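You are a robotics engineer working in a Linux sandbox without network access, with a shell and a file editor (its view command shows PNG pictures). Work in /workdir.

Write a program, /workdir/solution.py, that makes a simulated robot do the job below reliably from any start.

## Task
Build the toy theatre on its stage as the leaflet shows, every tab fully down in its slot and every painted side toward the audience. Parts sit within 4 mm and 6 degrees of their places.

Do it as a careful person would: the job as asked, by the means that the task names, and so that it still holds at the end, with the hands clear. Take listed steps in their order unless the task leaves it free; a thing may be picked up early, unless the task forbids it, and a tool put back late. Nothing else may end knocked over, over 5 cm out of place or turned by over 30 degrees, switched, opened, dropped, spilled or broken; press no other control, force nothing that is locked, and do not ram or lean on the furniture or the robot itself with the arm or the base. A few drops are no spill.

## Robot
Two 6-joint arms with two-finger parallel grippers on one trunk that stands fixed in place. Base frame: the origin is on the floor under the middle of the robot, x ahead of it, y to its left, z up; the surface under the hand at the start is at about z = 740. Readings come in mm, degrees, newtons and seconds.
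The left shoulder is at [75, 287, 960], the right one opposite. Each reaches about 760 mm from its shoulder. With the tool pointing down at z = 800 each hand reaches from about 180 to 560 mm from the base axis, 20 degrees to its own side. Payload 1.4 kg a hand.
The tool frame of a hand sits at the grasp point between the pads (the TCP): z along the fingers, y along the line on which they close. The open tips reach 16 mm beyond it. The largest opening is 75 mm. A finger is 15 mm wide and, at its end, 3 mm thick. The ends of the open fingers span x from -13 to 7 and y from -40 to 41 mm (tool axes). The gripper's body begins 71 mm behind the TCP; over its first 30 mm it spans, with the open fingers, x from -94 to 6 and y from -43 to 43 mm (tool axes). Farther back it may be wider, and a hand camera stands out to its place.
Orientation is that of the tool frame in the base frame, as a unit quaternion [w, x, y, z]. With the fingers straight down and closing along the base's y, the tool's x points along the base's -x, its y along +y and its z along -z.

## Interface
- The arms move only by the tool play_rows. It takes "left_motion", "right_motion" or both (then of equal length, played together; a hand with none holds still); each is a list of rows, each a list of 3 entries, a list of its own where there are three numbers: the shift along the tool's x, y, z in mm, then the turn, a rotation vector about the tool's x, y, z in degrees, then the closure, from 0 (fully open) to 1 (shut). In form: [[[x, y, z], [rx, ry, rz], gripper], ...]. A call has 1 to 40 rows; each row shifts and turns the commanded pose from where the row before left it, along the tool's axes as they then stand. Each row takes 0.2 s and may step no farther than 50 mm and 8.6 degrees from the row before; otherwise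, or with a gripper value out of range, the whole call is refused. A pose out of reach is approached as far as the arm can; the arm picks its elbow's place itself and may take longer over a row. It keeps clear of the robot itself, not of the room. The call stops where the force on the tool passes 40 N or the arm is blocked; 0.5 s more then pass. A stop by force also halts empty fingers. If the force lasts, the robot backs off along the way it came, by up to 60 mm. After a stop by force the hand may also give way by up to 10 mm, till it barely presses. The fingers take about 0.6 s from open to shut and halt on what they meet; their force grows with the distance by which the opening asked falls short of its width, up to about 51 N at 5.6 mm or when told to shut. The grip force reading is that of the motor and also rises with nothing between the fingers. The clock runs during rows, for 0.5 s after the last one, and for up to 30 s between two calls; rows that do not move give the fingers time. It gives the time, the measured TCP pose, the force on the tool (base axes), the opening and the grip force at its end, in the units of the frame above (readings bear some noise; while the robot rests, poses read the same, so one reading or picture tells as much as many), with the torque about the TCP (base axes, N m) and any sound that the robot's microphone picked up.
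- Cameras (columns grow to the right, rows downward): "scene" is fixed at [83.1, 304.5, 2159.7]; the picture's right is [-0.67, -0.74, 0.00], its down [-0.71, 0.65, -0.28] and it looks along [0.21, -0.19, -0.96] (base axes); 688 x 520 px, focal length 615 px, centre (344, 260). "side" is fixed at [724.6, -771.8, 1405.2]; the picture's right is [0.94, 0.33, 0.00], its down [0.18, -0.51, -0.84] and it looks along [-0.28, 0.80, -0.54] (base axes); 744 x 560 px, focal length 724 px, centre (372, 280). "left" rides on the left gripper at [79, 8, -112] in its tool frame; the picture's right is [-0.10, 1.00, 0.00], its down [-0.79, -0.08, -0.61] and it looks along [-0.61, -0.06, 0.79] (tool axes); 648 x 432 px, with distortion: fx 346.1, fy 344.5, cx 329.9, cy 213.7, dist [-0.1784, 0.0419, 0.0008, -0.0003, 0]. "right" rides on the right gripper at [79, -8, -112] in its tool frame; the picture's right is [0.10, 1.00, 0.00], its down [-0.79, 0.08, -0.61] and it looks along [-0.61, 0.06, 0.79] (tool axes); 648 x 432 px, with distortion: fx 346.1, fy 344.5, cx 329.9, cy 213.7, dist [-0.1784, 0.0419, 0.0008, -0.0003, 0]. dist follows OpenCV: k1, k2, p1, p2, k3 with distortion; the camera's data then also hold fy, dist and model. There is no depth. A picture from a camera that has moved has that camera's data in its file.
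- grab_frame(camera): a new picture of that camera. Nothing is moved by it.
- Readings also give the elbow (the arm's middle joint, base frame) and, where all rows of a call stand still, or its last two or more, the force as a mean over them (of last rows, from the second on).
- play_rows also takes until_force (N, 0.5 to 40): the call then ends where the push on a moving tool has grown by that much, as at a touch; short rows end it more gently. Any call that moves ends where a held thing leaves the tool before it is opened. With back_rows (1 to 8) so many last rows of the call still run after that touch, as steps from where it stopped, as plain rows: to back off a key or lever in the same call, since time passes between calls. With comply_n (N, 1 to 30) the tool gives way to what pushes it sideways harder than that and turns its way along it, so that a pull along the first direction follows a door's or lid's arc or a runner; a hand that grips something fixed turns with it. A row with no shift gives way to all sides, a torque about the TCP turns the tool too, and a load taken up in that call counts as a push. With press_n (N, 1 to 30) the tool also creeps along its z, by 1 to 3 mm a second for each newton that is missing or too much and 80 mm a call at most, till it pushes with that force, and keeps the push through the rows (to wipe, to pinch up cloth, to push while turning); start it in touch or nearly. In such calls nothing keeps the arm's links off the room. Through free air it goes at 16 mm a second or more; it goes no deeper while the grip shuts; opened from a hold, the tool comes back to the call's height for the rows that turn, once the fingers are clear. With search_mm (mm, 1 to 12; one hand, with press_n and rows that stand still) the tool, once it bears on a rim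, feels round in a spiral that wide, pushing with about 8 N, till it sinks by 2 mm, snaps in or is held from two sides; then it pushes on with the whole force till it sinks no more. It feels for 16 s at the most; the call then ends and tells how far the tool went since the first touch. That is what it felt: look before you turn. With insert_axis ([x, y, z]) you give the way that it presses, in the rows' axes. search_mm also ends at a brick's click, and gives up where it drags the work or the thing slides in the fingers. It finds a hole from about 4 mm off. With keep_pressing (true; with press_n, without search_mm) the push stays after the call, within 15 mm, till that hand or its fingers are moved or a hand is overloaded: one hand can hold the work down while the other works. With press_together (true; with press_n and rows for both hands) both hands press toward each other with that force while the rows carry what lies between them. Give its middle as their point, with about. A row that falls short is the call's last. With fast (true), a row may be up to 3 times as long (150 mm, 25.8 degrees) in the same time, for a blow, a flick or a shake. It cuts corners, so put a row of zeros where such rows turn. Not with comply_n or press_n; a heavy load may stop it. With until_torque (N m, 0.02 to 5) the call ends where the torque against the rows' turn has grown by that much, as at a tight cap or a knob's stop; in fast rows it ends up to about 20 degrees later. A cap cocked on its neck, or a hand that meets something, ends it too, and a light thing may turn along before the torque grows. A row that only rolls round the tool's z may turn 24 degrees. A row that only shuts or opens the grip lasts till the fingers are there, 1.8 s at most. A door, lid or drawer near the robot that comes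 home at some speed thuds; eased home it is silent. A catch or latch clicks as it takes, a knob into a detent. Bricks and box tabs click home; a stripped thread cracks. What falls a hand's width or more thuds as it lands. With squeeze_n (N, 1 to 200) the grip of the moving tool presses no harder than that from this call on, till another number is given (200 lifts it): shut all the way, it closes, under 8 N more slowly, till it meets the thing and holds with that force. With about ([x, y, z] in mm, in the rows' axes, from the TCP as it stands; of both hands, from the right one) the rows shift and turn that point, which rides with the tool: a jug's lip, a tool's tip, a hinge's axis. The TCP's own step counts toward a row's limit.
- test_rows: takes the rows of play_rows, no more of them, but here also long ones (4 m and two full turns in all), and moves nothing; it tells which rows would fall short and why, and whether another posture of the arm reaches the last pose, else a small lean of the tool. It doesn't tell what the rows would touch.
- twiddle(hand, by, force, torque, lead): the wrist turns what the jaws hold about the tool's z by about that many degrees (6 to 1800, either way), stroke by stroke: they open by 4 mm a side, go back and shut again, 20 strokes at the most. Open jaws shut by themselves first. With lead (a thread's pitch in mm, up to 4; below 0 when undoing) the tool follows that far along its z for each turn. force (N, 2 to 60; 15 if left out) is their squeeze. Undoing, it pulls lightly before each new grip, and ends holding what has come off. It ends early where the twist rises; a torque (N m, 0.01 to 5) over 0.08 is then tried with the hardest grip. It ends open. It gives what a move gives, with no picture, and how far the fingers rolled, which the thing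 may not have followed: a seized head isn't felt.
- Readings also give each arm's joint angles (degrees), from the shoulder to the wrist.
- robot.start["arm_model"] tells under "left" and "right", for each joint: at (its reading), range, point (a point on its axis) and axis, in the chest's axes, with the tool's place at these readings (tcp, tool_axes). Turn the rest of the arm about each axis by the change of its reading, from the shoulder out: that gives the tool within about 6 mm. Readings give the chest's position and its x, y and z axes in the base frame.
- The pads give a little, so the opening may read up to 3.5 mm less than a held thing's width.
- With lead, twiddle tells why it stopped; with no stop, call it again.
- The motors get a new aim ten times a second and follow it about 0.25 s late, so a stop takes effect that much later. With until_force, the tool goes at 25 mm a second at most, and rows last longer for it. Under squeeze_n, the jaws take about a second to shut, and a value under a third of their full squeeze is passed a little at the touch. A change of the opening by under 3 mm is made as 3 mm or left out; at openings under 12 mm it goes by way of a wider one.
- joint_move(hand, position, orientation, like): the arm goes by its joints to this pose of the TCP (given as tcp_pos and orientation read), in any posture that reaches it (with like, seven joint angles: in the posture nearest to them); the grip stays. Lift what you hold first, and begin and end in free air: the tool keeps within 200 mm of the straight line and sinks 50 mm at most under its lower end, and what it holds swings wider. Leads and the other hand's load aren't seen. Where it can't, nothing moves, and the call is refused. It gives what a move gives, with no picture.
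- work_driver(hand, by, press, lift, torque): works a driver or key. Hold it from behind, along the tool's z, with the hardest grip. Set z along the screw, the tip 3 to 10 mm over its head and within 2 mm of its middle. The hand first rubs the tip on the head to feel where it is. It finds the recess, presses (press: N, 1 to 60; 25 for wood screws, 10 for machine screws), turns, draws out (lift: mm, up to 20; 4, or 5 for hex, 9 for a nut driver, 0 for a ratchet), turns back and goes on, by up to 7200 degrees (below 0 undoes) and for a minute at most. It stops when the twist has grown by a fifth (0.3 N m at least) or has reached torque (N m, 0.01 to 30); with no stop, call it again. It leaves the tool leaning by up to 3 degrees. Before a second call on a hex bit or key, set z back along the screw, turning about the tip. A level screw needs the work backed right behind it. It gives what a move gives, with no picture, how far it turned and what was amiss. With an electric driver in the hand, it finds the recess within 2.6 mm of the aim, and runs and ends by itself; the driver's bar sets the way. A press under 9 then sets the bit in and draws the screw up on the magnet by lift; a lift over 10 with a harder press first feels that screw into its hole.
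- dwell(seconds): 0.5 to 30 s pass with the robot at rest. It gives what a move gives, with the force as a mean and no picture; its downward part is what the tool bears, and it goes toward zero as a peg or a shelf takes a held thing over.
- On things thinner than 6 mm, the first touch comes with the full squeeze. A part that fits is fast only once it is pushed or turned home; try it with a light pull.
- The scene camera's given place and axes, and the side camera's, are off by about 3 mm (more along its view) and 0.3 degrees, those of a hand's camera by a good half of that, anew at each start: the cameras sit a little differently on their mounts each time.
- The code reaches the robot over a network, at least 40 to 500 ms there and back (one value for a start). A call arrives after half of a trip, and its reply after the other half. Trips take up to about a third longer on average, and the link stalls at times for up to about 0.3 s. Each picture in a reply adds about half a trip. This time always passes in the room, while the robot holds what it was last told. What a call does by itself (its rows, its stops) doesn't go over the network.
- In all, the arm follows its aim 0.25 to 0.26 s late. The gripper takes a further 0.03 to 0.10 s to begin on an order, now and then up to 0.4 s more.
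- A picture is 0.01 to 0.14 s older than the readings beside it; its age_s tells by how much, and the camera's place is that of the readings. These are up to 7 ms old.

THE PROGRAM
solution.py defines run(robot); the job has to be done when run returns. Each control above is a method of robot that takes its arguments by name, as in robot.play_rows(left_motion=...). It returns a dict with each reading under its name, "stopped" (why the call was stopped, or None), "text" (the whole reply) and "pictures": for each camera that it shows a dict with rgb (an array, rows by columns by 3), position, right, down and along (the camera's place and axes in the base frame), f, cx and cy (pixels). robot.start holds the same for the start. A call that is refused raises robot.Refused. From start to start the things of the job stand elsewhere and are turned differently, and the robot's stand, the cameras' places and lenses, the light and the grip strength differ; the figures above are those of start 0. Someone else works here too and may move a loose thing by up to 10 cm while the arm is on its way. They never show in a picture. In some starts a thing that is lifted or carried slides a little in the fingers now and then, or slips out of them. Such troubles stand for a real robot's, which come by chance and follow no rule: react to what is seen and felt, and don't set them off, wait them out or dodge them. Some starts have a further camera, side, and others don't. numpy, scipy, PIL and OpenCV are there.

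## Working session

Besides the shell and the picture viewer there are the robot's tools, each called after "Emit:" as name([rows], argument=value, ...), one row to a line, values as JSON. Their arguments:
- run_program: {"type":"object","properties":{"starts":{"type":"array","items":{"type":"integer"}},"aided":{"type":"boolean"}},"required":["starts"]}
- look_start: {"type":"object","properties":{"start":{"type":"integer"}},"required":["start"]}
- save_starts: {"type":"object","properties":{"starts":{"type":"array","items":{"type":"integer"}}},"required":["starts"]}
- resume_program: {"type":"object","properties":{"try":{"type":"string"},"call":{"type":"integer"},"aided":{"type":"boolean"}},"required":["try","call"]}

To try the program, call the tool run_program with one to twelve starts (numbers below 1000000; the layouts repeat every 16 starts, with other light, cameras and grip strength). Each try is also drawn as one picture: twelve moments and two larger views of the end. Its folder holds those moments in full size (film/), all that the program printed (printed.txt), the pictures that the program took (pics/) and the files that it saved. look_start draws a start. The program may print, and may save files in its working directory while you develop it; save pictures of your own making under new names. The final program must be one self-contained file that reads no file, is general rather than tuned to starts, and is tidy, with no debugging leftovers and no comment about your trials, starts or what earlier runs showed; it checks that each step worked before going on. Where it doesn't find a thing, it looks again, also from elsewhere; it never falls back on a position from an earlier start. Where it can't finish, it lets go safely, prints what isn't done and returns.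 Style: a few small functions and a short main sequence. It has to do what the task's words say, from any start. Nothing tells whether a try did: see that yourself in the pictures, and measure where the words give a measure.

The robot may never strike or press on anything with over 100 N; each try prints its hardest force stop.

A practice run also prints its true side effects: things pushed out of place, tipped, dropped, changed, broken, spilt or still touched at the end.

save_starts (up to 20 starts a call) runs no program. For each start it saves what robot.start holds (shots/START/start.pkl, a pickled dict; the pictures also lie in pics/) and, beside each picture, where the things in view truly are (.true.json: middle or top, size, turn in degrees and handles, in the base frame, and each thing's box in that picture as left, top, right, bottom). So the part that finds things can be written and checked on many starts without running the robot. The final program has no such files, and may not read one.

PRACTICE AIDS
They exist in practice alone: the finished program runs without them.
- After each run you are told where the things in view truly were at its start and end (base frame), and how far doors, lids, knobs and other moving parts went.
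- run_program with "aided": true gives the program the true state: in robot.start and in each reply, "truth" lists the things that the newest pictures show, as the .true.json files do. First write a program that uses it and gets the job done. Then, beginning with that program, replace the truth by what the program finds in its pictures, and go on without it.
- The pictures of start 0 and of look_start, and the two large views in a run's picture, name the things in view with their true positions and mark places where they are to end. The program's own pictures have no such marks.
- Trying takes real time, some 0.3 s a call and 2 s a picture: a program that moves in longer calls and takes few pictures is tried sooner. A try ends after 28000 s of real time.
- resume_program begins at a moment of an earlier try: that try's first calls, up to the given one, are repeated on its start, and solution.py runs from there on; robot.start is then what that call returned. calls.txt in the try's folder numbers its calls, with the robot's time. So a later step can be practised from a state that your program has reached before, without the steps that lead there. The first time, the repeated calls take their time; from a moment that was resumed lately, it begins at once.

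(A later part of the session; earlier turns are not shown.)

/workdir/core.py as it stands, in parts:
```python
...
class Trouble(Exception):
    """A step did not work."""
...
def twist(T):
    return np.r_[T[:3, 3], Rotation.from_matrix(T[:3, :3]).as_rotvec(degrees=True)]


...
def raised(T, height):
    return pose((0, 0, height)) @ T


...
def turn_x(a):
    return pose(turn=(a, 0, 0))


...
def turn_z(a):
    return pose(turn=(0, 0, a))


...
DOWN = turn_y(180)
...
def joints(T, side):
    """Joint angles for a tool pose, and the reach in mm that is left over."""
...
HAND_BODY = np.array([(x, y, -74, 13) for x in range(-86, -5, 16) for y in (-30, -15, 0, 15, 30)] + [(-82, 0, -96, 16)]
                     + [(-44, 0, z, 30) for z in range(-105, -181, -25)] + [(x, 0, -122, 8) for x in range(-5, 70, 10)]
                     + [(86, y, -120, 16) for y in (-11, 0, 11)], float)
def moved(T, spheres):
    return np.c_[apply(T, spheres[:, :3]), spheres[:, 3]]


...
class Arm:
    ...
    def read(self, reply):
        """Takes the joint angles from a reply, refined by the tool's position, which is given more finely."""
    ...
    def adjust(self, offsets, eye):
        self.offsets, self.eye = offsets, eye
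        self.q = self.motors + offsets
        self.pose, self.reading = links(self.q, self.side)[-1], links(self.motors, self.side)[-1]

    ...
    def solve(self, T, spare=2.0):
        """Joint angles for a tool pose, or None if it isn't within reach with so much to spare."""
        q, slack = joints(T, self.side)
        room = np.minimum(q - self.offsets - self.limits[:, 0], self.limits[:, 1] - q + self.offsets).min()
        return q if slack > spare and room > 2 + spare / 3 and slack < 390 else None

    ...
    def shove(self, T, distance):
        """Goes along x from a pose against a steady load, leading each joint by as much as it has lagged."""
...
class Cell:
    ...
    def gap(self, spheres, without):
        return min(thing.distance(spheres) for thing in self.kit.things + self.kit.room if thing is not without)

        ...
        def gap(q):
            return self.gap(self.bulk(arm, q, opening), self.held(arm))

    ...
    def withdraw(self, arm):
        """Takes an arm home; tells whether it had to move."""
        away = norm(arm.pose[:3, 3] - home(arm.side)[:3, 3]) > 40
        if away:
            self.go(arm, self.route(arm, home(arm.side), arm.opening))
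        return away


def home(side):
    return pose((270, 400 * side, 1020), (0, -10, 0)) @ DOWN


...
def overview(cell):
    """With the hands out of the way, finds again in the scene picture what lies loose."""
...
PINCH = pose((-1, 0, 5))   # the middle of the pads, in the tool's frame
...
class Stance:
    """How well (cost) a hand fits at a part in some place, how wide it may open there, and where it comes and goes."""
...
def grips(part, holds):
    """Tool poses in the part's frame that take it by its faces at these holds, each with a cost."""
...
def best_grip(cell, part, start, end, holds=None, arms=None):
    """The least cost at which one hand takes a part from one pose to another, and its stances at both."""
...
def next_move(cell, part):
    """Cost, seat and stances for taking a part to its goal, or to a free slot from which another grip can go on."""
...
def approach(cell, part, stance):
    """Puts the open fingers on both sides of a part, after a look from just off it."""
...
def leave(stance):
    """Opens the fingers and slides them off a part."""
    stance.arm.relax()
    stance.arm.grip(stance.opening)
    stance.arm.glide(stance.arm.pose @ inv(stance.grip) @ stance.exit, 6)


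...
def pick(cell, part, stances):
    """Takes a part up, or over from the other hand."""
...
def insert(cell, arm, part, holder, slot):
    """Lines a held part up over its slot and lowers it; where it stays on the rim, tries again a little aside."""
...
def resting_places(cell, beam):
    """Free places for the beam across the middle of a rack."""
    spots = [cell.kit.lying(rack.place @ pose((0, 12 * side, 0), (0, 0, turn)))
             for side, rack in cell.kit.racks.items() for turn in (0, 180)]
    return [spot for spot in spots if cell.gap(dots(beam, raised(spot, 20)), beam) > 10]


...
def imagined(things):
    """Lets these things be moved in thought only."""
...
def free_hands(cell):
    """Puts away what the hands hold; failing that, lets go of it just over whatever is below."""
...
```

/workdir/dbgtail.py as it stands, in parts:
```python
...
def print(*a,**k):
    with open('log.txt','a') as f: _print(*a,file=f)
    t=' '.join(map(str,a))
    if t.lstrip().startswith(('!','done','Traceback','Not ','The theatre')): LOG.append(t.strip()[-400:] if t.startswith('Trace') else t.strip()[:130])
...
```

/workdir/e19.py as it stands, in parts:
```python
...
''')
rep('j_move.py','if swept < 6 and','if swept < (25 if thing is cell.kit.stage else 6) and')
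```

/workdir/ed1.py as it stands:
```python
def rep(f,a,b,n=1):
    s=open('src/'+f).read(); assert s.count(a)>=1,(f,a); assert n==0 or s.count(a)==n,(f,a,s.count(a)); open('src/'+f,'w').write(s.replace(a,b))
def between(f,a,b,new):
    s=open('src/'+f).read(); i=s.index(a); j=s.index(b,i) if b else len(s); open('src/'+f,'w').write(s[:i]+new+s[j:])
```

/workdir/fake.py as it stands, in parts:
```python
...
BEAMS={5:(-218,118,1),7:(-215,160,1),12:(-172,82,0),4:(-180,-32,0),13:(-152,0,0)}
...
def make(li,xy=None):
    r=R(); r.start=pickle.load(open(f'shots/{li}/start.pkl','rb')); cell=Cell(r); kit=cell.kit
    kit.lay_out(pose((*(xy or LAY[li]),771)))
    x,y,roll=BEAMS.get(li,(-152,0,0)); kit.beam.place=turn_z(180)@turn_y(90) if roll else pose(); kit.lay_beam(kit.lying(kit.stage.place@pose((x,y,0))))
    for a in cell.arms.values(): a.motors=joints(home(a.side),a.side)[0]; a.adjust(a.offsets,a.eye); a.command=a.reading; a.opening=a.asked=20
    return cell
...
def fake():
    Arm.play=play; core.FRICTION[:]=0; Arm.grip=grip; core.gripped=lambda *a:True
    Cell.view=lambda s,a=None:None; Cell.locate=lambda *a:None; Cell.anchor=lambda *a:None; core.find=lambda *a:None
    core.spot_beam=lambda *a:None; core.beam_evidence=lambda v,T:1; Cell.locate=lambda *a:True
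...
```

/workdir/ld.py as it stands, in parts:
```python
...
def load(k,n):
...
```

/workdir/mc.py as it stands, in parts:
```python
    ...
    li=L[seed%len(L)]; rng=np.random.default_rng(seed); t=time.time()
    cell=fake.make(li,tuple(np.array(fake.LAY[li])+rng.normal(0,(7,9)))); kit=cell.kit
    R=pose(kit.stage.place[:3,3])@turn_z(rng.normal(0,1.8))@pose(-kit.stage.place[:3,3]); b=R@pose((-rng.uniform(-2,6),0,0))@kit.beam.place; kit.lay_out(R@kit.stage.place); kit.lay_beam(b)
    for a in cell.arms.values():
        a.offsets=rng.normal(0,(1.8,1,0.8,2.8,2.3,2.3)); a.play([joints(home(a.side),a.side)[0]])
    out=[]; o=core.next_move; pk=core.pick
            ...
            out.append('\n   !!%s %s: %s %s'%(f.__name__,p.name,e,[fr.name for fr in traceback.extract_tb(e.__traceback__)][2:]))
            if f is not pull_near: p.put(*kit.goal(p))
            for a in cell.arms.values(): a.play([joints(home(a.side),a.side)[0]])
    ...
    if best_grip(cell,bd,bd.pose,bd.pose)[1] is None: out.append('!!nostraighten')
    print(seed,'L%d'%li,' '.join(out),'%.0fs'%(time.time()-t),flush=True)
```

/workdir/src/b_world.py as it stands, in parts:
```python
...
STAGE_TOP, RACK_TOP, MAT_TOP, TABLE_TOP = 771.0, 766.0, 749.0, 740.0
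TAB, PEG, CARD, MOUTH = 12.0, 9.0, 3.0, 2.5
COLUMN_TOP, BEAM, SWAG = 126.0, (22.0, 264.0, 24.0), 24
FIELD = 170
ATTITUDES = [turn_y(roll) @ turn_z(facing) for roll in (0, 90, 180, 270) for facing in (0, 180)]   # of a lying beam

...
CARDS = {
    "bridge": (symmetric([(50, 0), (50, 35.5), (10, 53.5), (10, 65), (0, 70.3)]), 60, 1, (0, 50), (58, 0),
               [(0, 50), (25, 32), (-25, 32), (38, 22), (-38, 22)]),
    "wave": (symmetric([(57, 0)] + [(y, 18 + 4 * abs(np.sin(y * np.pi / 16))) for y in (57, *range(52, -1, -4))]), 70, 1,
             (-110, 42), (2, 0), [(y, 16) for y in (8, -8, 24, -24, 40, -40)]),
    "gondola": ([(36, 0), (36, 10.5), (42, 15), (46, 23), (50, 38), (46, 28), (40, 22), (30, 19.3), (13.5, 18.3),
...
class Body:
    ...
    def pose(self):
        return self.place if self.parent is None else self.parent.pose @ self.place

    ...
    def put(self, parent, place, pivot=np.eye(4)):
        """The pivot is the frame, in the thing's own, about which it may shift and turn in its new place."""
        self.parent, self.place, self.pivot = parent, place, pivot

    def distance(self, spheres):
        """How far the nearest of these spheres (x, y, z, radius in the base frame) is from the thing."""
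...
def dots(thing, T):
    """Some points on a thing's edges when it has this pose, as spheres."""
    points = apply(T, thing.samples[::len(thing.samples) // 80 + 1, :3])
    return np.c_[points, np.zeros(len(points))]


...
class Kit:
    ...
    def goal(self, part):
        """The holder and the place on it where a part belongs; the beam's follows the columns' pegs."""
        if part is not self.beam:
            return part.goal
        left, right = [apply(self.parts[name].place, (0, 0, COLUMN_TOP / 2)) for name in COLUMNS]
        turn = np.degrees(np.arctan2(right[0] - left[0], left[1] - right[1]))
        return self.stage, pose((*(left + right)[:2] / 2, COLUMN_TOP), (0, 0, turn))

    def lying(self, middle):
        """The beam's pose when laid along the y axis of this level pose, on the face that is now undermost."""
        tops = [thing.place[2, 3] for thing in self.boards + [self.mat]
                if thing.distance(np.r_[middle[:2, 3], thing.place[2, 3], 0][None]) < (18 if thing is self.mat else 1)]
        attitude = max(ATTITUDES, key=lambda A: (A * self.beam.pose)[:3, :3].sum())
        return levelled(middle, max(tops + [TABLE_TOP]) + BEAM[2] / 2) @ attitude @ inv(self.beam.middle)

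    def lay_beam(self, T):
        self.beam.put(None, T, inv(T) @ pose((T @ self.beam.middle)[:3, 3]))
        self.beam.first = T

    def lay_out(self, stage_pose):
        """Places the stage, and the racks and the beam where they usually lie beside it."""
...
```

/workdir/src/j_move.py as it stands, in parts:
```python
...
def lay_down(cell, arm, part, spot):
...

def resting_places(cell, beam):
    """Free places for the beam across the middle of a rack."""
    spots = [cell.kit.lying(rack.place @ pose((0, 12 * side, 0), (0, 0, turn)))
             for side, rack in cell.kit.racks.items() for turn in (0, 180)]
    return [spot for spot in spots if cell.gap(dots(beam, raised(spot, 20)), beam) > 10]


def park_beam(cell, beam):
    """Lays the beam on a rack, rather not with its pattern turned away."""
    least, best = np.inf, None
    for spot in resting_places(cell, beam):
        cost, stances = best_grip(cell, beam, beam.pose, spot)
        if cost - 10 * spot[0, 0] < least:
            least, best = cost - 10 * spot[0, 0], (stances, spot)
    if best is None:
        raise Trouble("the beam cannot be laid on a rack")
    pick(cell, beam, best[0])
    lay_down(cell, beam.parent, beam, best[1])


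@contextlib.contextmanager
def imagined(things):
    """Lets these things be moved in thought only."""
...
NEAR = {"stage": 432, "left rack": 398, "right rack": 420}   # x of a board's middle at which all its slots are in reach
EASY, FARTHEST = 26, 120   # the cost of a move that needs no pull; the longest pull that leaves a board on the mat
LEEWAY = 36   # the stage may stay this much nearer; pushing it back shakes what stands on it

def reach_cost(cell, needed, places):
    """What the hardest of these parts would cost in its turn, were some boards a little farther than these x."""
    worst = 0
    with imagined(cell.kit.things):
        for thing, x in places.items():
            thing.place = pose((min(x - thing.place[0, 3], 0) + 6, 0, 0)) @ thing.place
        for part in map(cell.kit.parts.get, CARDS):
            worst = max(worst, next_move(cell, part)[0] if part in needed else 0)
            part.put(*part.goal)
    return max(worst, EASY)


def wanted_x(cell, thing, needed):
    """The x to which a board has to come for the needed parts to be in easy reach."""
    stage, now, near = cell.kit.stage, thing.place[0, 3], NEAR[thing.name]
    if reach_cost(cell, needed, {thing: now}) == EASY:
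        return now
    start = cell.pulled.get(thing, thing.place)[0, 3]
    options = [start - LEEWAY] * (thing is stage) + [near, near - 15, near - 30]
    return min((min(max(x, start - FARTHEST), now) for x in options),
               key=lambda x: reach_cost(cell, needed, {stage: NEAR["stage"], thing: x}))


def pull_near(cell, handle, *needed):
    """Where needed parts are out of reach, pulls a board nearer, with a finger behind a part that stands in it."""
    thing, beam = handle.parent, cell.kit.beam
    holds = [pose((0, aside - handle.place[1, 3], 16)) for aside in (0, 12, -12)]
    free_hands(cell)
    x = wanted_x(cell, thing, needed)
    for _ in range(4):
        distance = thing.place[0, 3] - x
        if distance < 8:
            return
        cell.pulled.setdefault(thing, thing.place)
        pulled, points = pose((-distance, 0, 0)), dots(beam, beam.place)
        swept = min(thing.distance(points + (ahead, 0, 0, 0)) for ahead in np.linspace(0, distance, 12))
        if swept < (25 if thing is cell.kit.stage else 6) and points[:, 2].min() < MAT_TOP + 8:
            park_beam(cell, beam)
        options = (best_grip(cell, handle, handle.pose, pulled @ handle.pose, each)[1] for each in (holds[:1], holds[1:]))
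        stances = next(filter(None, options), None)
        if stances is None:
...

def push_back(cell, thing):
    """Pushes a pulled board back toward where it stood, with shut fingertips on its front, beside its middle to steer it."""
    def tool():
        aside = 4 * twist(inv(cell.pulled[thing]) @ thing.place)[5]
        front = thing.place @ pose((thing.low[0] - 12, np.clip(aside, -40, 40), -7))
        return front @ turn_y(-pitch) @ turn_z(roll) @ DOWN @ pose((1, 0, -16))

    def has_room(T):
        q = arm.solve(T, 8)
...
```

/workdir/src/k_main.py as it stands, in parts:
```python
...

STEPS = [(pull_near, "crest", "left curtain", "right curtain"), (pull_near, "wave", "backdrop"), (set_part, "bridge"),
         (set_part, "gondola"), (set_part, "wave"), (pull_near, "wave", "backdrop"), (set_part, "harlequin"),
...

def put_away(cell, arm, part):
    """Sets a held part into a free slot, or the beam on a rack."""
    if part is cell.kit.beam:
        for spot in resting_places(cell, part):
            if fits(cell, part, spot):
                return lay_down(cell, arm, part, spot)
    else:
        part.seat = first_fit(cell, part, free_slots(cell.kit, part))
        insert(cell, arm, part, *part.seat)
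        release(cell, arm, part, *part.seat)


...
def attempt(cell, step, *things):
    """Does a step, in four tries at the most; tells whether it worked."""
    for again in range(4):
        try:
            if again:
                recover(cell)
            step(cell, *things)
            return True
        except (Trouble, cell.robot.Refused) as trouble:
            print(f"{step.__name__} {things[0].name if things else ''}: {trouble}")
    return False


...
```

```bash
cd /workdir; cat layouts.txt | head -20; grep -h "^beam t" runs/03[3478]*/log.txt | awk '{ if ($2 ~ /^t[0-9][0-9][0-9]$/) print }' | cut -d'[' -f2 | sort | uniq | awk '{print}' | head -60
```

```text
== 0 [485.0, 40.0, 760.0] -90.0 [270.0, 200.0, 22.0] ['scene', 'right', 'left', 'side'] [258.8, 87.3, 1012.6] [263.3, -460.3, 969.2] [-0.0, -0.1, 959.8]
    black doctor figure    [ -80. -255.   32.] [29.0, 3.0, 76.0] 0 1 
    black gondola          [-80. 230.  21.] [101.0, 3.0, 54.0] 0 0 
    blue backdrop          [ 87. 282.  69.] [216.0, 3.0, 150.0] 0 2 
    cream bridge           [-25. 332.  35.] [100.0, 3.0, 82.0] 0 0 
    gold mask crest        [-135. -282.   24.] [71.0, 3.0, 60.0] 0 0 
    left red curtain       [  85. -212.   62.] [45.0, 3.0, 136.0] 0 1 
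    orange house           [ 30. 212.  62.] [60.0, 3.0, 137.0] 0 0 
    pink house             [ 30. 302.  62.] [59.0, 3.0, 137.0] 0 0 
    pink lady figure       [ -80. -366.   31.] [29.0, 3.0, 75.0] 0 1 
    red harlequin figure   [ -80. -310.   31.] [30.0, 3.0, 74.0] 0 0 
    right red curtain      [  85. -292.   62.] [46.0, 3.0, 136.0] 0 1 
    striped column         [  30. -374.   69.] [21.0, 21.0, 150.0] 0 0 
    striped column         [  30. -327.   69.] [21.0, 21.0, 150.0] 0 0 
    teal wave strip        [-135.  324.   11.] [114.0, 3.0, 34.0] 0 0 
    white clown figure     [ -80. -198.   34.] [29.0, 3.0, 81.0] 0 1 
== 1 [388.0, 21.0, 760.0] -91.0 [270.0, 200.0, 22.0] ['scene', 'right', 'left', 'side'] [316.1, 103.5, 972.2] [314.9, -114.1, 971.0] [-0.2, -0.1, 959.8]
    black doctor figure    [ -83. -253.   32.] [29.0, 3.0, 76.0] 0 1 
    black gondola          [-78. 231.  21.] [101.0, 3.0, 54.0] 0 0 
    blue backdrop          [ 89. 282.  69.] [216.0, 3.0, 150.0] 0 2 
-148.6    1.2  -22.    -0.    -0.   179.5]
-152.6   -1.6  -22.    -0.    -0.    -0. ]
-152.7   -1.9  -22.     0.    -0.     0.5]
-152.8   -0.1  -22.     0.    -0.     0.3]
-152.9   -0.6  -22.     0.    -0.     0.5]
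-153.    -1.3  -22.     0.    -0.     0.2]
-153.    -1.7  -22.     0.    -0.     0.1]
-153.1    0.3  -22.    -0.    -0.    -0.3]
-153.1   -0.1  -22.     0.    -0.     0.5]
-153.2   -2.   -22.    -0.    -0.    -0.6]
-153.3   -0.9  -22.     0.    -0.     0.5]
-153.3   -1.7  -22.    -0.     0.    -0.2]
-153.4   -1.5  -22.     0.    -0.    -0. ]
-153.4   -1.6  -22.    -0.    -0.    -0.6]
-153.4   -1.9  -22.     0.    -0.     0.4]
-153.6    0.3  -22.     0.    -0.     0.5]
-153.6   -1.5  -22.    -0.     0.    -0.2]
-153.6   -1.6  -22.    -0.     0.     0.1]
-153.8    8.4  -22.     0.    -0.     0.2]
-154.1    5.2  -22.    -0.    -0.    -1. ]
-154.1   -1.9  -22.     0.    -0.     0.2]
-154.4    0.9  -22.    -0.    -0.    -0.4]
-154.8   -1.5  -22.     0.    -0.     0.3]
-157.     5.9  -22.     0.    -0.     0. ]
-171.3    8.6  -22.    -0.     0.   179.8]
-173.5    9.7  -22.     0.    -0.     0.6]
-175.    10.   -22.     0.    -0.     0.7]
-176.6   86.6  -22.    -0.     0.   179.6]
-179.1   90.2  -22.     0.    -0.     0.3]
-179.2   89.2  -22.     0.    -0.     0.3]
-179.3   89.   -22.     0.    -0.     0.3]
-188.4  -32.4  -22.    -0.     0.     3.8]
-188.8  -33.2  -22.    -0.     0.     3.6]
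-205.2  164.6  -17.4  127.2    0.3 -127.2]
-205.2  166.4  -18.7 -127.1    0.3  127.1]
-205.7  166.4  -20.  -127.1    0.3  127.1]
-206.   119.5  -20.4  126.8    1.  -126.8]
-206.8  118.7  -18.6  126.9    0.9 -126.9]
-206.9  119.4  -18.8  126.8    1.  -126.8]
-207.7  118.   -18.1  126.9    0.8 -126.9]
```

```bash
cd /workdir; python3 - <<'EOF'
s=open('mc.py').read()
a=s.index("    cell=fake.make(li,"); b=s.index("    for a in cell.arms.values():\n        a.offsets")
s=s[:a]+'''    xy=rng.uniform((375,-90),(535,160)); bx=max(rng.uniform(-210,-150),200-xy[0]); by=rng.uniform(-170,170); fake.BEAMS[li]=(bx,by,bx<-192)
    cell=fake.make(li,tuple(xy)); kit=cell.kit
    R=pose(kit.stage.place[:3,3])@turn_z(rng.normal(0,1.8))@pose(-kit.stage.place[:3,3]); b=R@kit.beam.place; kit.lay_out(R@kit.stage.place); kit.lay_beam(b)
'''+s[b:]
s=s.replace("print(seed,'L%d'%li,","print(seed,'(%.0f,%.0f) beam(%.0f,%.0f)'%(*xy,bx,by),")
open('mc2.py','w').write(s)
EOF
(OMP_NUM_THREADS=1 timeout 1500 python3 mc2.py 1000 50 > mc_a.txt &) ; OMP_NUM_THREADS=1 timeout 1500 python3 mc2.py 1100 50 > mc_b.txt; sleep 20; cat mc_a.txt mc_b.txt
```

```text
Still running in the background as job /tmp/bash_jobs.1000/fe699c0bf972 (pid 15580).
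```

```bash
cd /workdir; sleep 60; cat mc_a.txt mc_b.txt | grep -c "beam("; cat mc_a.txt mc_b.txt | python3 -c "
import sys,re
t=sys.stdin.read()
for b in re.split(r'\n(?=\d{4} )',t):
    if '!!' in b: print(b[:520])
"
```

```text
100
1001 (473,-86) beam(-199,122) 
   !!pull_near wave: the beam cannot be laid on a rack ['park_beam'] [s 473>437] pink house:23 
   !!set_beam beam: the beam cannot be passed from hand to hand ['offer_beam'] 31s
1011 (420,51) beam(-197,-142) 
   !!set_beam beam: the beam cannot be passed from hand to hand ['offer_beam'] 14s
1014 (445,56) beam(-156,167) 
   !!pull_near wave: the beam cannot be laid on a rack ['park_beam'] backdrop:19 17s
1101 (517,-72) beam(-161,135) [r 506>420] [l 478>398] [s 517>481] 
   !!set_part orange house: no grip reaches both its place and its goal ['carry'] 35s
1106 (500,136) beam(-199,-36) 
   !!pull_near crest: the beam cannot be laid on a rack ['park_beam'] [l 460>383] 
   !!pull_near wave: the beam cannot be laid on a rack ['park_beam'] 
   !!set_part backdrop: no grip reaches both its place and its goal ['carry'] 
   !!set_part left curtain: no grip reaches both its place and its goal ['carry'] 
   !!set_part right curtain: no grip reaches both its place and its goal ['carry'] 
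   !!set_beam beam: the beam cannot be passed from hand to hand ['offer_beam'] 26s
1108 (444,62) beam(-198,57) [l 413>398] 
   !!set_beam beam: the beam cannot be passed from hand to hand ['offer_beam'] 16s
1117 (481,93) beam(-197,-72) 
   !!pull_near crest: the beam cannot be laid on a rack ['park_beam'] [l 440>398] [s 481>445] 
   !!set_part left curtain: no grip reaches both its place and its goal ['carry'] 
   !!set_part right curtain: no grip reaches both its place and its goal ['carry'] left column:22 
   !!set_beam beam: the beam cannot be passed from hand to hand ['offer_beam'] 29s
1127 (507,51) beam(-205,19) [r 479>420] [l 486>398] [s 507>432] 
   !!set_part backdrop: no grip reaches both its place and its goal ['carry'] 24s
1143 (509,-8) beam(-206,-98) [r 479>420] [l 489>398] [s 509>473] 
   !!set_part backdrop: no grip reaches both its place and its goal ['carry'] 36s
```

```bash
cd /workdir; python3 - <<'EOF'
s=open('mc2.py').read()
s=s.replace("            if f is not pull_near: p.put","            import copy; pickle.dump((f.__name__,ns,cell.kit,{k:(a.offsets,a.motors) for k,a in cell.arms.items()},{cell.kit.things.index(k):v for k,v in cell.pulled.items()}),open('bench/mc_%d_%s.pkl'%(seed,p.name[:4]),'wb')) if not any(isinstance(t.parent,Arm) for t in kit.things) else None\n            if f is not pull_near: p.put")
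open('mc2.py','w').write(s)
s=open('mc.py').read()
s=s.replace("            if f is not pull_near: p.put","            import copy; pickle.dump((f.__name__,ns,cell.kit,{k:(a.offsets,a.motors) for k,a in cell.arms.items()},{cell.kit.things.index(k):v for k,v in cell.pulled.items()}),open('bench/mc_%d_%s.pkl'%(seed,p.name[:4]),'wb')) if not any(isinstance(t.parent,Arm) for t in kit.things) else None\n            if f is not pull_near: p.put")
open('mc.py','w').write(s)
EOF
export OMP_NUM_THREADS=1; (python3 mc2.py 1127 1; python3 mc2.py 1143 1) & python3 mc.py 716 1 0 2 7 8 10 12; python3 mc2.py 1101 1; wait; ls bench/mc_*
cat > t100.py <<'EOF'
from dbg import *
import fake,core,sys
fake.fake()
def ld(f):
    name,ns,kit,arms,pulled=pickle.load(open(f,'rb')); cell=fake.make(0); cell.kit=kit
    for k,a in cell.arms.items(): a.motors=joints(home(k),k)[0]-arms[k][0]; a.adjust(arms[k][0],a.eye)
    cell.pulled={kit.things[i]:v for i,v in pulled.items()}
    return cell,kit
if __name__=='__main__':
  for f in sys.argv[1:]:
    cell,kit=ld(f); print(f,[twist(b.place) for b in kit.boards],'beam',twist(kit.beam.place),[a.offsets for a in cell.arms.values()])
    if 'back' in f:
        p=kit.parts['backdrop']; G=p.goal[0].pose@p.goal[1]
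        print(' as is',next_move(cell,p)[0],'start only',best_grip(cell,p,p.pose,p.pose)[0],'goal only',best_grip(cell,p,G,G)[0])
        kit.beam.place=pose((-400,0,0))@kit.beam.place; print(' no beam',next_move(cell,p)[0])
        p.holds+=[pose((0,y,126)) for y in range(-90,91,15)]; print(' both heights',next_move(cell,p)[0])
    if 'wave' in f:
        b=kit.beam; print(' start only',best_grip(cell,b,b.pose,b.pose)[0],[(twist(s),best_grip(cell,b,b.pose,s)[0]) for s in resting_places(cell,b)])
EOF
python3 t100.py bench/mc_*
```

```text
1127 (507,51) beam(-205,19) [r 479>420] [l 486>398] [s 507>432] 
   !!set_part backdrop: no grip reaches both its place and its goal ['carry'] 27s
716 L7 [r 470>420] 
   !!pull_near wave: the beam cannot be laid on a rack ['park_beam'] [s 486>450] 
   !!set_part backdrop: no grip reaches both its place and its goal ['carry'] 31s
1143 (509,-8) beam(-206,-98) [r 479>420] [l 489>398] [s 509>473] 
   !!set_part backdrop: no grip reaches both its place and its goal ['carry'] 36s
1101 (517,-72) beam(-161,135) [r 506>420] [l 478>398] [s 517>481] 
   !!set_part orange house: no grip reaches both its place and its goal ['carry'] 37s
bench/mc_1101_oran.pkl
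bench/mc_1127_back.pkl
bench/mc_1143_back.pkl
bench/mc_716_back.pkl
bench/mc_716_wave.pkl
bench/mc_1101_oran.pkl [array([480.97, -72.51, 771.  ,   0.  ,   0.  ,   2.66]), array([396.92, 205.93, 766.  ,   0.  ,   0.  ,   2.36]), array([ 418.75, -358.45,  766.  ,    0.  ,    0.  ,    3.37])] beam [ 419.45 -370.43  766.      0.      0.      3.37] [array([ 1.76, -0.9 , -0.82,  0.55,  0.07,  1.54]), array([ 1.08, -0.73, -0.16,  1.51, -2.52, -0.05])]
bench/mc_1127_back.pkl [array([430.55,  51.19, 771.  ,   0.  ,   0.  ,  -0.91]), array([398.89, 335.69, 766.  ,   0.  ,   0.  ,  -1.48]), array([ 418.23, -231.1 ,  766.  ,    0.  ,    0.  ,    0.18])] beam [ 411.19  347.38  778.   -126.54    1.63  126.54] [array([-3.79, -0.91, -0.11, -4.05, -0.46,  0.24]), array([-3.28,  1.44, -0.68,  3.43,  0.54, -1.85])]
 as is inf start only 11.223939061656514 goal only 14.73632951165396
 no beam inf
 both heights inf
bench/mc_1143_back.pkl [array([473.63,  -4.9 , 771.  ,   0.  ,   0.  ,  -1.7 ]), array([398.45, 272.87, 766.  ,   0.  ,   0.  ,  -2.21]), array([ 419.01, -289.21,  766.  ,    0.  ,    0.  ,   -1.65])] beam [ 490.32 -301.85  778.   -126.76    1.15  126.76] [array([ 1.7 , -0.27,  0.11, -1.49,  3.69, -0.14]), array([-2.83,  1.54,  0.  ,  0.26, -3.24,  0.21])]
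 as is inf start only 11.872759949374363 goal only 19.112498791067495
 no beam inf
 both heights inf
bench/mc_716_back.pkl [array([448.29, 154.59, 771.  ,   0.  ,   0.  ,   0.6 ]), array([451.48, 433.45, 766.  ,   0.  ,   0.  ,   1.87]), array([ 425.09, -127.98,  766.  ,    0.  ,    0.  ,    1.85])] beam [ 274.51  305.61  752.    126.34    2.06 -126.34] [array([-3.19,  2.08, -1.12,  0.08,  0.9 ,  1.02]), array([-4.65, -0.09, -0.02,  5.55, -1.44, -1.6 ])]
 as is inf start only inf goal only 15.451571428358553
 no beam inf
 both heights inf
bench/mc_716_wave.pkl [array([485.66, 152.41, 771.  ,   0.  ,   0.  ,   1.87]), array([451.48, 433.45, 766.  ,   0.  ,   0.  ,   1.87]), array([ 425.09, -127.98,  766.  ,    0.  ,    0.  ,    1.85])] beam [ 274.51  305.61  752.    126.34    2.06 -126.34] [array([-3.19,  2.08, -1.12,  0.08,  0.9 ,  1.02]), array([-4.65, -0.09, -0.02,  5.55, -1.44, -1.6 ])]
 start only 13.932846169692546 [(array([ 437.47, -139.59,  778.  ,  126.35,    2.04, -126.35]), inf), (array([ 413.48, -140.36,  778.  ,   -1.45,   89.99,    1.45]), inf)]
```

```bash
cd /workdir; cat > t101.py <<'EOF'
from t100 import *
for f in ('bench/mc_1127_back.pkl','bench/mc_1143_back.pkl'):
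    cell,kit=ld(f); p=kit.parts['backdrop']; T=p.goal[0].pose@p.goal[1]
    print(f,cell.arms[1].limits.tolist())
    for arm in cell.arms.values():
        for nm,P in (('start',p.pose),('goal',T)):
            r=[(G,c) for G,c in grips(p,p.holds) if arm.solve(P@G,8) is not None]
            ok=[G for G,c in r if Stance(cell,arm,p,P,G).cost<np.inf]
            print(arm.name,nm,len(r),len(ok),sorted({(int(round(np.degrees(np.arcsin(G[1,2])))),int(G[0,1])) for G in ok}))
    for dx in (0,-5,-10,-20,-30):
        with imagined(kit.things):
            kit.stage.place=pose((dx,0,0))@kit.stage.place; print(dx,'%.1f'%next_move(cell,p)[0],end='; ')
    for dx in (-10,-20,-30):
        with imagined(kit.things):
            r=kit.racks[1]; r.place=pose((dx,0,0))@r.place; print('rack',dx,'%.1f'%next_move(cell,p)[0],end='; ')
    print()
EOF
python3 t101.py
```

```text
bench/mc_1127_back.pkl [[-148.0, 173.0], [-88.0, 118.0], [2.0, 175.0], [-88.0, 88.0], [2.0, 178.0], [-118.0, 118.0]]
left start 160 87 [(-30, 1), (-20, -1), (-20, 1), (-10, -1), (-10, 1), (0, -1), (0, 1), (10, -1), (10, 1), (20, -1), (20, 1), (30, -1), (30, 1), (40, -1)]
left goal 104 84 [(-80, -1), (-80, 1), (-70, -1), (-70, 1), (-60, -1), (-60, 1), (-50, -1), (-50, 1), (-40, -1), (-40, 1), (-30, -1), (-30, 1), (-20, -1), (-20, 1), (-10, -1), (-10, 1), (0, -1)]
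right start 3 0 []
right goal 45 15 [(30, -1), (30, 1), (40, -1), (50, -1), (60, -1)]
0 inf; -5 inf; -10 inf; -20 16.6; -30 18.9; rack -10 17.1; rack -20 14.9; rack -30 14.6; 
bench/mc_1143_back.pkl [[-148.0, 173.0], [-88.0, 118.0], [2.0, 175.0], [-88.0, 88.0], [2.0, 178.0], [-118.0, 118.0]]
left start 169 126 [(-40, 1), (-30, 1), (-20, -1), (-20, 1), (-10, -1), (-10, 1), (0, -1), (0, 1), (10, -1), (10, 1), (20, -1), (20, 1), (30, -1)]
left goal 47 39 [(-80, -1), (-80, 1), (-70, -1), (-70, 1), (-60, -1), (-60, 1), (-50, -1), (-50, 1), (-40, -1), (-30, -1)]
right start 11 7 [(60, -1), (70, -1), (80, -1)]
right goal 58 16 [(20, 1), (30, 1), (40, -1), (40, 1), (50, -1), (50, 1), (60, -1)]
0 inf; -5 inf; -10 inf; -20 inf; -30 23.0; rack -10 inf; rack -20 inf; rack -30 inf; 
```

```bash
cd /workdir; cat > t102.py <<'EOF'
from t100 import *
cell,kit=ld('bench/mc_1127_back.pkl'); p=kit.parts['backdrop']; T=p.goal[0].pose@p.goal[1]; arm=cell.arms[1]
print(twist(p.pose),twist(T))
for facing in (1,-1):
  for tilt in range(-50,21,10):
    row=''
    for h in p.holds:
        G=h@turn_x(tilt)@turn_z(90*facing)@DOWN@inv(PINCH); s=''
        for P in (p.pose,T):
            s+='.' if p.distance(moved(p.pose@G,HAND_BODY))<=8 else '-' if arm.solve(P@G,8) is None else 'x' if Stance(cell,arm,p,P,G).cost==np.inf else 'O'
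        row+=s+' '
    print(facing,'%4d'%tilt,row)
EOF
python3 t102.py
```

```text
[508.85 332.86 766.     0.     0.    -1.48] [516.54  49.83 771.     0.     0.    -0.91]
1  -50 .. .. .. .. .. .. .. .. .. .. -O -O -O -O .. 
1  -40 .. .. .. .. .. .. .. .. .. -O -O -O -O -O .. 
1  -30 .. .. .. .. .. .. .. .. -O -O -O -O -O -O .. 
1  -20 O- O- O- O- xO xO xO -O -O -O -O -O -O -O .. 
1  -10 O- O- O- O- O- Ox xx xx xx xO -O -O -O -O .. 
1    0 O- O- O- O- O- O- O- O- x- x- x- xx xx xO O- 
1   10 O- O- x- x- x- x- x- x- O- O- x- x- x- Ox O- 
1   20 x- x- x- x- x- x- O- O- O- O- O- O- O- O- O- 
-1  -50 .. .. .. .. .. -O -O -O -O -O -O -O -O -O .. 
-1  -40 .. .. .. .. .. -O -O -O -O -O -O -O -O -O .. 
-1  -30 O- O- x- x- xx xO -O -O -O -O -O -O -O -O .. 
-1  -20 O- O- x- x- x- x- x- xx xx -x -x -x -O -O O- 
-1  -10 O- x- x- x- x- x- x- x- x- x- x- x- xx xO O- 
-1    0 O- O- O- O- O- x- x- x- O- O- O- O- O- Ox O- 
-1   10 x- O- O- O- O- O- O- O- O- O- O- O- O- .. O- 
-1   20 x- x- x- O- O- O- O- O- O- O- O- O- O- .. x- 
```

```bash
cd /workdir; cat > e20.py <<'EOF'
from ed1 import *
between('j_move.py','def resting_places(cell, beam):','@contextlib.contextmanager','''def resting_places(cell, beam):
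    """Free places for the beam, each with a cost: across a rack, or else before the stage; best with its pattern to the front."""
    middles = [(0, rack.place @ pose((0, 12 * side, 0))) for side, rack in cell.kit.racks.items()]
    middles.append((40, cell.kit.stage.place @ pose((BEAM_X, 0, 0))))
    spots = [(cost, cell.kit.lying(middle @ turn_z(turn))) for cost, middle in middles for turn in (0, 180)]
    return [(cost - 10 * spot[0, 0], spot) for cost, spot in spots if cell.gap(dots(beam, raised(spot, 20)), beam) > 10]


def park_beam(cell, beam):
    """Lays the beam in another place."""
    least, best = np.inf, None
    for extra, spot in resting_places(cell, beam):
        cost, stances = best_grip(cell, beam, beam.pose, spot)
        if cost + extra < least and norm(((spot - beam.pose) @ beam.middle)[:3, 3]) > 20:
            least, best = cost + extra, (stances, spot)
    if best is None:
        raise Trouble("the beam cannot be laid elsewhere")
    pick(cell, beam, best[0])
    lay_down(cell, beam.parent, beam, best[1])


''')
between('j_move.py','def reach_cost(cell, needed, places):','def push_back(cell, thing):','''def reach_cost(cell, needed, places):
    """What the hardest of these parts would cost in its turn, were some boards at these x, or a little farther."""
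    worst = EASY
    for margin in (6, 0):
        with imagined(cell.kit.things):
            for thing, x in places.items():
                thing.place = pose((min(x - thing.place[0, 3], 0) + margin, 0, 0)) @ thing.place
            for part in map(cell.kit.parts.get, CARDS):
                if part in needed and worst < np.inf:
                    worst = max(worst, next_move(cell, part)[0] - 20 * (part is not needed[0]))
                part.put(*part.goal)
    return worst


def wanted_x(cell, thing, needed):
    """The x to which a board has to come for the needed parts to be in easy reach."""
    stage, now, near = cell.kit.stage, thing.place[0, 3], NEAR[thing.name]
    if reach_cost(cell, needed, {thing: now}) == EASY:
        return now
    start = cell.pulled.get(thing, thing.place)[0, 3]
    options = [start - LEEWAY] * (thing is stage) + [near, near - 15, near - 30]
    return min((min(max(x, start - FARTHEST), now) for x in options),
               key=lambda x: reach_cost(cell, needed, {stage: NEAR["stage"], thing: x}))


def beam_in_way(kit, thing, distance):
    """Whether a pull would bring a board against the lying beam, or leave no room for a finger between it and the stage."""
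    points = dots(kit.beam, kit.beam.place)
    swept = min(thing.distance(points + (ahead, 0, 0, 0)) for ahead in np.linspace(0, distance, 12))
    return swept < (25 if thing is kit.stage else 6) and points[:, 2].min() < MAT_TOP + 8


def pull(cell, handle, distance):
    """Pulls a board nearer, with a finger behind a part that stands in it."""
    thing, pulled = handle.parent, pose((-distance, 0, 0))
    holds = [pose((0, aside - handle.place[1, 3], 16)) for aside in (0, 12, -12)]
    options = (best_grip(cell, handle, handle.pose, pulled @ handle.pose, each)[1] for each in (holds[:1], holds[1:]))
    stances = next(filter(None, options), None)
    if stances is None:
        raise Trouble(f"the {thing.name} cannot be pulled")
    cell.pulled.setdefault(thing, thing.place)
    cell.withdraw(cell.arms[-stances[0].arm.side])
    approach(cell, handle, stances[0])
    stances[0].arm.shove(handle.pose @ stances[0].grip, -distance - (stances[0].opening - CARD) / 2)
    thing.place = pulled @ thing.place
    leave(stances[1])


def pull_near(cell, handle, *needed):
    """Pulls the board in which the handle stands till the needed parts are within reach."""
    thing = handle.parent
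    free_hands(cell)
    for _ in range(6):
        distance = thing.place[0, 3] - wanted_x(cell, thing, needed)
        if distance < 8:
            return
        if beam_in_way(cell.kit, thing, distance):
            park_beam(cell, cell.kit.beam)
        else:
            pull(cell, handle, distance)
            overview(cell)
    raise Trouble(f"the {thing.name} does not come within reach")


''')
EOF
python3 e20.py; grep -n "150" src/*.py | grep -v "range\|uniform\|SURVEY\|np.linspace" | cut -c1-170
```

```text
src/b_world.py:218:        self.stage.place, self.beam.place = stage_pose, stage_pose @ pose((-150, 0, MAT_TOP - STAGE_TOP))
src/c_vision.py:128:        usable = ~self.outside & (self.robot_nearness() < 1 / 150)
src/f_cell.py:99:                 @ pose(turn=self.random.normal(0, 10, 3)) for share in self.random.choice((0, 0.3, 0.7, 1), 150)]
src/g_survey.py:5:          (-60, -20, 150, 10, 0, 80), (-150, 110, 150, 15, -25, -20), (-110, 280, 200, 0, -5, 0),
src/g_survey.py:164:    for azimuths in ((0, 30, -30), (180, 150, 210)):
src/k_main.py:43:        kit.lay_beam(kit.lying(kit.stage.place @ pose((-150, 0, 0))))
```

```bash
cd /workdir; cat > e21.py <<'EOF'
from ed1 import *
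rep('j_move.py',"next_move(cell, part)[0] - 20 * (part is not needed[0]))","next_move(cell, part)[0])")
rep('b_world.py',"pose((-150, 0, MAT_TOP - STAGE_TOP))","pose((BEAM_X, 0, MAT_TOP - STAGE_TOP))")
rep('b_world.py',"FIELD = 170\n","BEAM_X = -153   # where the beam usually lies, from the stage's middle\nFIELD = 170   # half the size of a card's distance map\n")
rep('k_main.py',"pose((-150, 0, 0))","pose((BEAM_X, 0, 0))")
rep('k_main.py',"for spot in resting_places(cell, part):","for _, spot in resting_places(cell, part):")
between('k_main.py','STEPS = [','def put_away','''FAR_PARTS = "backdrop", "pink house", "orange house"
STEPS = [(pull_near, "crest", "left curtain", "right curtain"), (pull_near, "wave", *FAR_PARTS), (set_part, "bridge"),
         (set_part, "gondola"), (set_part, "wave"), (pull_near, "wave", *FAR_PARTS), (set_part, "harlequin"),
         (set_part, "lady"), (set_part, "clown"), (set_part, "doctor"), (set_part, "pink house"),
         (set_part, "orange house"), (set_part, "backdrop"), (set_part, "left curtain"), (set_part, "right curtain"),
         (set_part, "left column"), (set_part, "right column"), (review,), (set_beam, "beam"), (set_part, "crest")]


''')
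EOF
python3 e21.py; ./build.sh; cp mc_a.txt mc_old_a.txt; cp mc_b.txt mc_old_b.txt; export OMP_NUM_THREADS=1; (timeout 570 python3 mc.py 600 12 > mc_a.txt &) ; timeout 570 python3 mc.py 612 12 > mc_b.txt; sleep 5; cat mc_a.txt mc_b.txt
```

```text
600 L8 [r 450>420] [l 463>398] [s 481>445] 143s
601 L9 [l 414>383] [s 445>409] 206s
602 L10 [r 489>420] [l 512>398] bridge:21 [s 526>432] 112s
603 L11 [l 410>398] 45s
612 L4  21s
613 L5  30s
614 L6  23s
615 L7 [r 446>420] [l 439>398] [s 468>432] backdrop:19 117s
616 L8 [r 445>420] [l 477>368] [s 486>432] left curtain:22 94s
617 L9 [l 415>368] 68s
618 L10 [r 492>420] [l 495>398] [s 519>432] 120s
619 L11 left column:20 28s
```

```bash
cd /workdir; cat > e22.py <<'EOF'
from ed1 import *
between('k_main.py','FAR_PARTS','def put_away','''STEPS = [(pull_near, "crest", "left curtain", "right curtain"), (pull_near, "wave", "backdrop"), (set_part, "bridge"),
         (set_part, "gondola"), (set_part, "wave"), (pull_near, "wave", "backdrop"), (set_part, "harlequin"),
         (set_part, "lady"), (set_part, "clown"), (set_part, "doctor"), (set_part, "pink house"),
         (set_part, "orange house"), (set_part, "backdrop"), (set_part, "left curtain"), (set_part, "right curtain"),
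         (set_part, "left column"), (set_part, "right column"), (review,), (set_beam, "beam"), (set_part, "crest")]


''')
between('j_move.py','def wanted_x(','def beam_in_way','''def wanted_x(cell, thing, needed):
    """The x to which a board has to come for the needed parts to be in easy reach."""
    stage, now, near = cell.kit.stage, thing.place[0, 3], NEAR[thing.name]
    if now < near + 32 and reach_cost(cell, needed, {thing: now}) == EASY:
        return now
    start = cell.pulled.get(thing, thing.place)[0, 3]
    options = [start - LEEWAY] * (thing is stage and start - LEEWAY < near + 24) + [near, near - 15, near - 30]
    return min((min(max(x, start - FARTHEST), now) for x in options),
               key=lambda x: reach_cost(cell, needed, {stage: NEAR["stage"], thing: x}))


''')
EOF
python3 e22.py; ./build.sh; python3 - <<'EOF'
s=open('/workdir/mc2.py').read()
a=s.index("    xy=rng.uniform("); b=s.index("    cell=fake.make(li,tuple(xy))")
s=s[:a]+'''    xy=rng.uniform((375,-90),(535,160)) if seed<5000 else rng.uniform((445,-90),(500,-30))
    while True:
        bx=max(rng.uniform(-210,-150),200-xy[0]); by=rng.uniform(-170,170)
        if (bx<-203 or bx>-190) and (abs(by)<25 or bx<-176): break
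    fake.BEAMS[li]=(bx,by,bx<-192)
'''+s[b:]
open('/workdir/mc2.py','w').write(s)
EOF
export OMP_NUM_THREADS=1; (timeout 2400 python3 mc.py 600 16 > mc_a.txt; python3 mc.py 716 1 0 2 7 8 10 12 >> mc_a.txt; timeout 1500 python3 mc2.py 5000 20 >> mc_a.txt) & timeout 2400 python3 mc2.py 2000 50 > mc_b.txt; wait; cat mc_a.txt mc_b.txt
```

```text
5000 (448,-69) beam(-188,66) [l 427>398] 38s
5001 (458,-44) beam(-206,28) [l 431>383] 28sTraceback (most recent call last):
  File "/workdir/mc2.py", line 34, in <module>
    getattr(core,f.__name__)(cell,*ps)
    ~~~~~~~~~~~~~~~~~~~~~~~~^^^^^^^^^^
  File "/workdir/core.py", line 1596, in pull_near
    distance = thing.place[0, 3] - wanted_x(cell, thing, needed)
                                   ~~~~~~~~^^^^^^^^^^^^^^^^^^^^^
  File "/workdir/core.py", line 1563, in wanted_x
    options = [start - LEEWAY] * (thing is stage and start - LEEWAY < near + 24) + [near, near - 15, near - 30]
              ~~~~~~~~~~~~~~~~~^~~~~~~~~~~~~~~~~~~~~~~~~~~~~~~~~~~~~~~~~~~~~~~~~
TypeError: can't multiply sequence by non-int of type 'numpy.bool'
Traceback (most recent call last):
  File "/workdir/mc.py", line 29, in <module>
    getattr(core,f.__name__)(cell,*ps)
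    ~~~~~~~~~~~~~~~~~~~~~~~~^^^^^^^^^^
  File "/workdir/core.py", line 1596, in pull_near
    distance = thing.place[0, 3] - wanted_x(cell, thing, needed)
                                   ~~~~~~~~^^^^^^^^^^^^^^^^^^^^^
  File "/workdir/core.py", line 1563, in wanted_x
    options = [start - LEEWAY] * (thing is stage and start - LEEWAY < near + 24) + [near, near - 15, near - 30]
              ~~~~~~~~~~~~~~~~~^~~~~~~~~~~~~~~~~~~~~~~~~~~~~~~~~~~~~~~~~~~~~~~~~
TypeError: can't multiply sequence by non-int of type 'numpy.bool'
Traceback (most recent call last):
  File "/workdir/mc.py", line 29, in <module>
    getattr(core,f.__name__)(cell,*ps)
    ~~~~~~~~~~~~~~~~~~~~~~~~^^^^^^^^^^
  File "/workdir/core.py", line 1596, in pull_near
    distance = thing.place[0, 3] - wanted_x(cell, thing, needed)
                                   ~~~~~~~~^^^^^^^^^^^^^^^^^^^^^
  File "/workdir/core.py", line 1563, in wanted_x
    options = [start - LEEWAY] * (thing is stage and start - LEEWAY < near + 24) + [near, near - 15, near - 30]
              ~~~~~~~~~~~~~~~~~^~~~~~~~~~~~~~~~~~~~~~~~~~~~~~~~~~~~~~~~~~~~~~~~~
TypeError: can't multiply sequence by non-int of type 'numpy.bool'
Traceback (most recent call last):
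  File "/workdir/mc2.py", line 34, in <module>
    getattr(core,f.__name__)(cell,*ps)
    ~~~~~~~~~~~~~~~~~~~~~~~~^^^^^^^^^^
  File "/workdir/core.py", line 1596, in pull_near
    distance = thing.place[0, 3] - wanted_x(cell, thing, needed)
                                   ~~~~~~~~^^^^^^^^^^^^^^^^^^^^^
  File "/workdir/core.py", line 1563, in wanted_x
    options = [start - LEEWAY] * (thing is stage and start - LEEWAY < near + 24) + [near, near - 15, near - 30]
              ~~~~~~~~~~~~~~~~~^~~~~~~~~~~~~~~~~~~~~~~~~~~~~~~~~~~~~~~~~~~~~~~~~
TypeError: can't multiply sequence by non-int of type 'numpy.bool'
```

```bash
cd /workdir; python3 - <<'EOF'
from ed1 import *
rep('j_move.py','''    options = [start - LEEWAY] * (thing is stage and start - LEEWAY < near + 24) + [near, near - 15, near - 30]
''','''    options = [near, near - 15, near - 30]
    if thing is stage and start - LEEWAY < near + 24:
        options.insert(0, start - LEEWAY)
''')
rep('k_main.py','except (Trouble, cell.robot.Refused) as trouble:','except (Trouble, ValueError, cell.robot.Refused) as trouble:')
EOF
./build.sh; export OMP_NUM_THREADS=1; (timeout 2400 python3 mc.py 600 16 > mc_a.txt; python3 mc.py 716 1 0 2 7 8 10 12 >> mc_a.txt; timeout 1500 python3 mc2.py 5000 20 >> mc_a.txt) & timeout 2400 python3 mc2.py 2000 40 > mc_b.txt; wait; cat mc_a.txt mc_b.txt
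```

```text
Still running in the background as job /tmp/bash_jobs.1000/0b37adbf7c5f (pid 16149).
```

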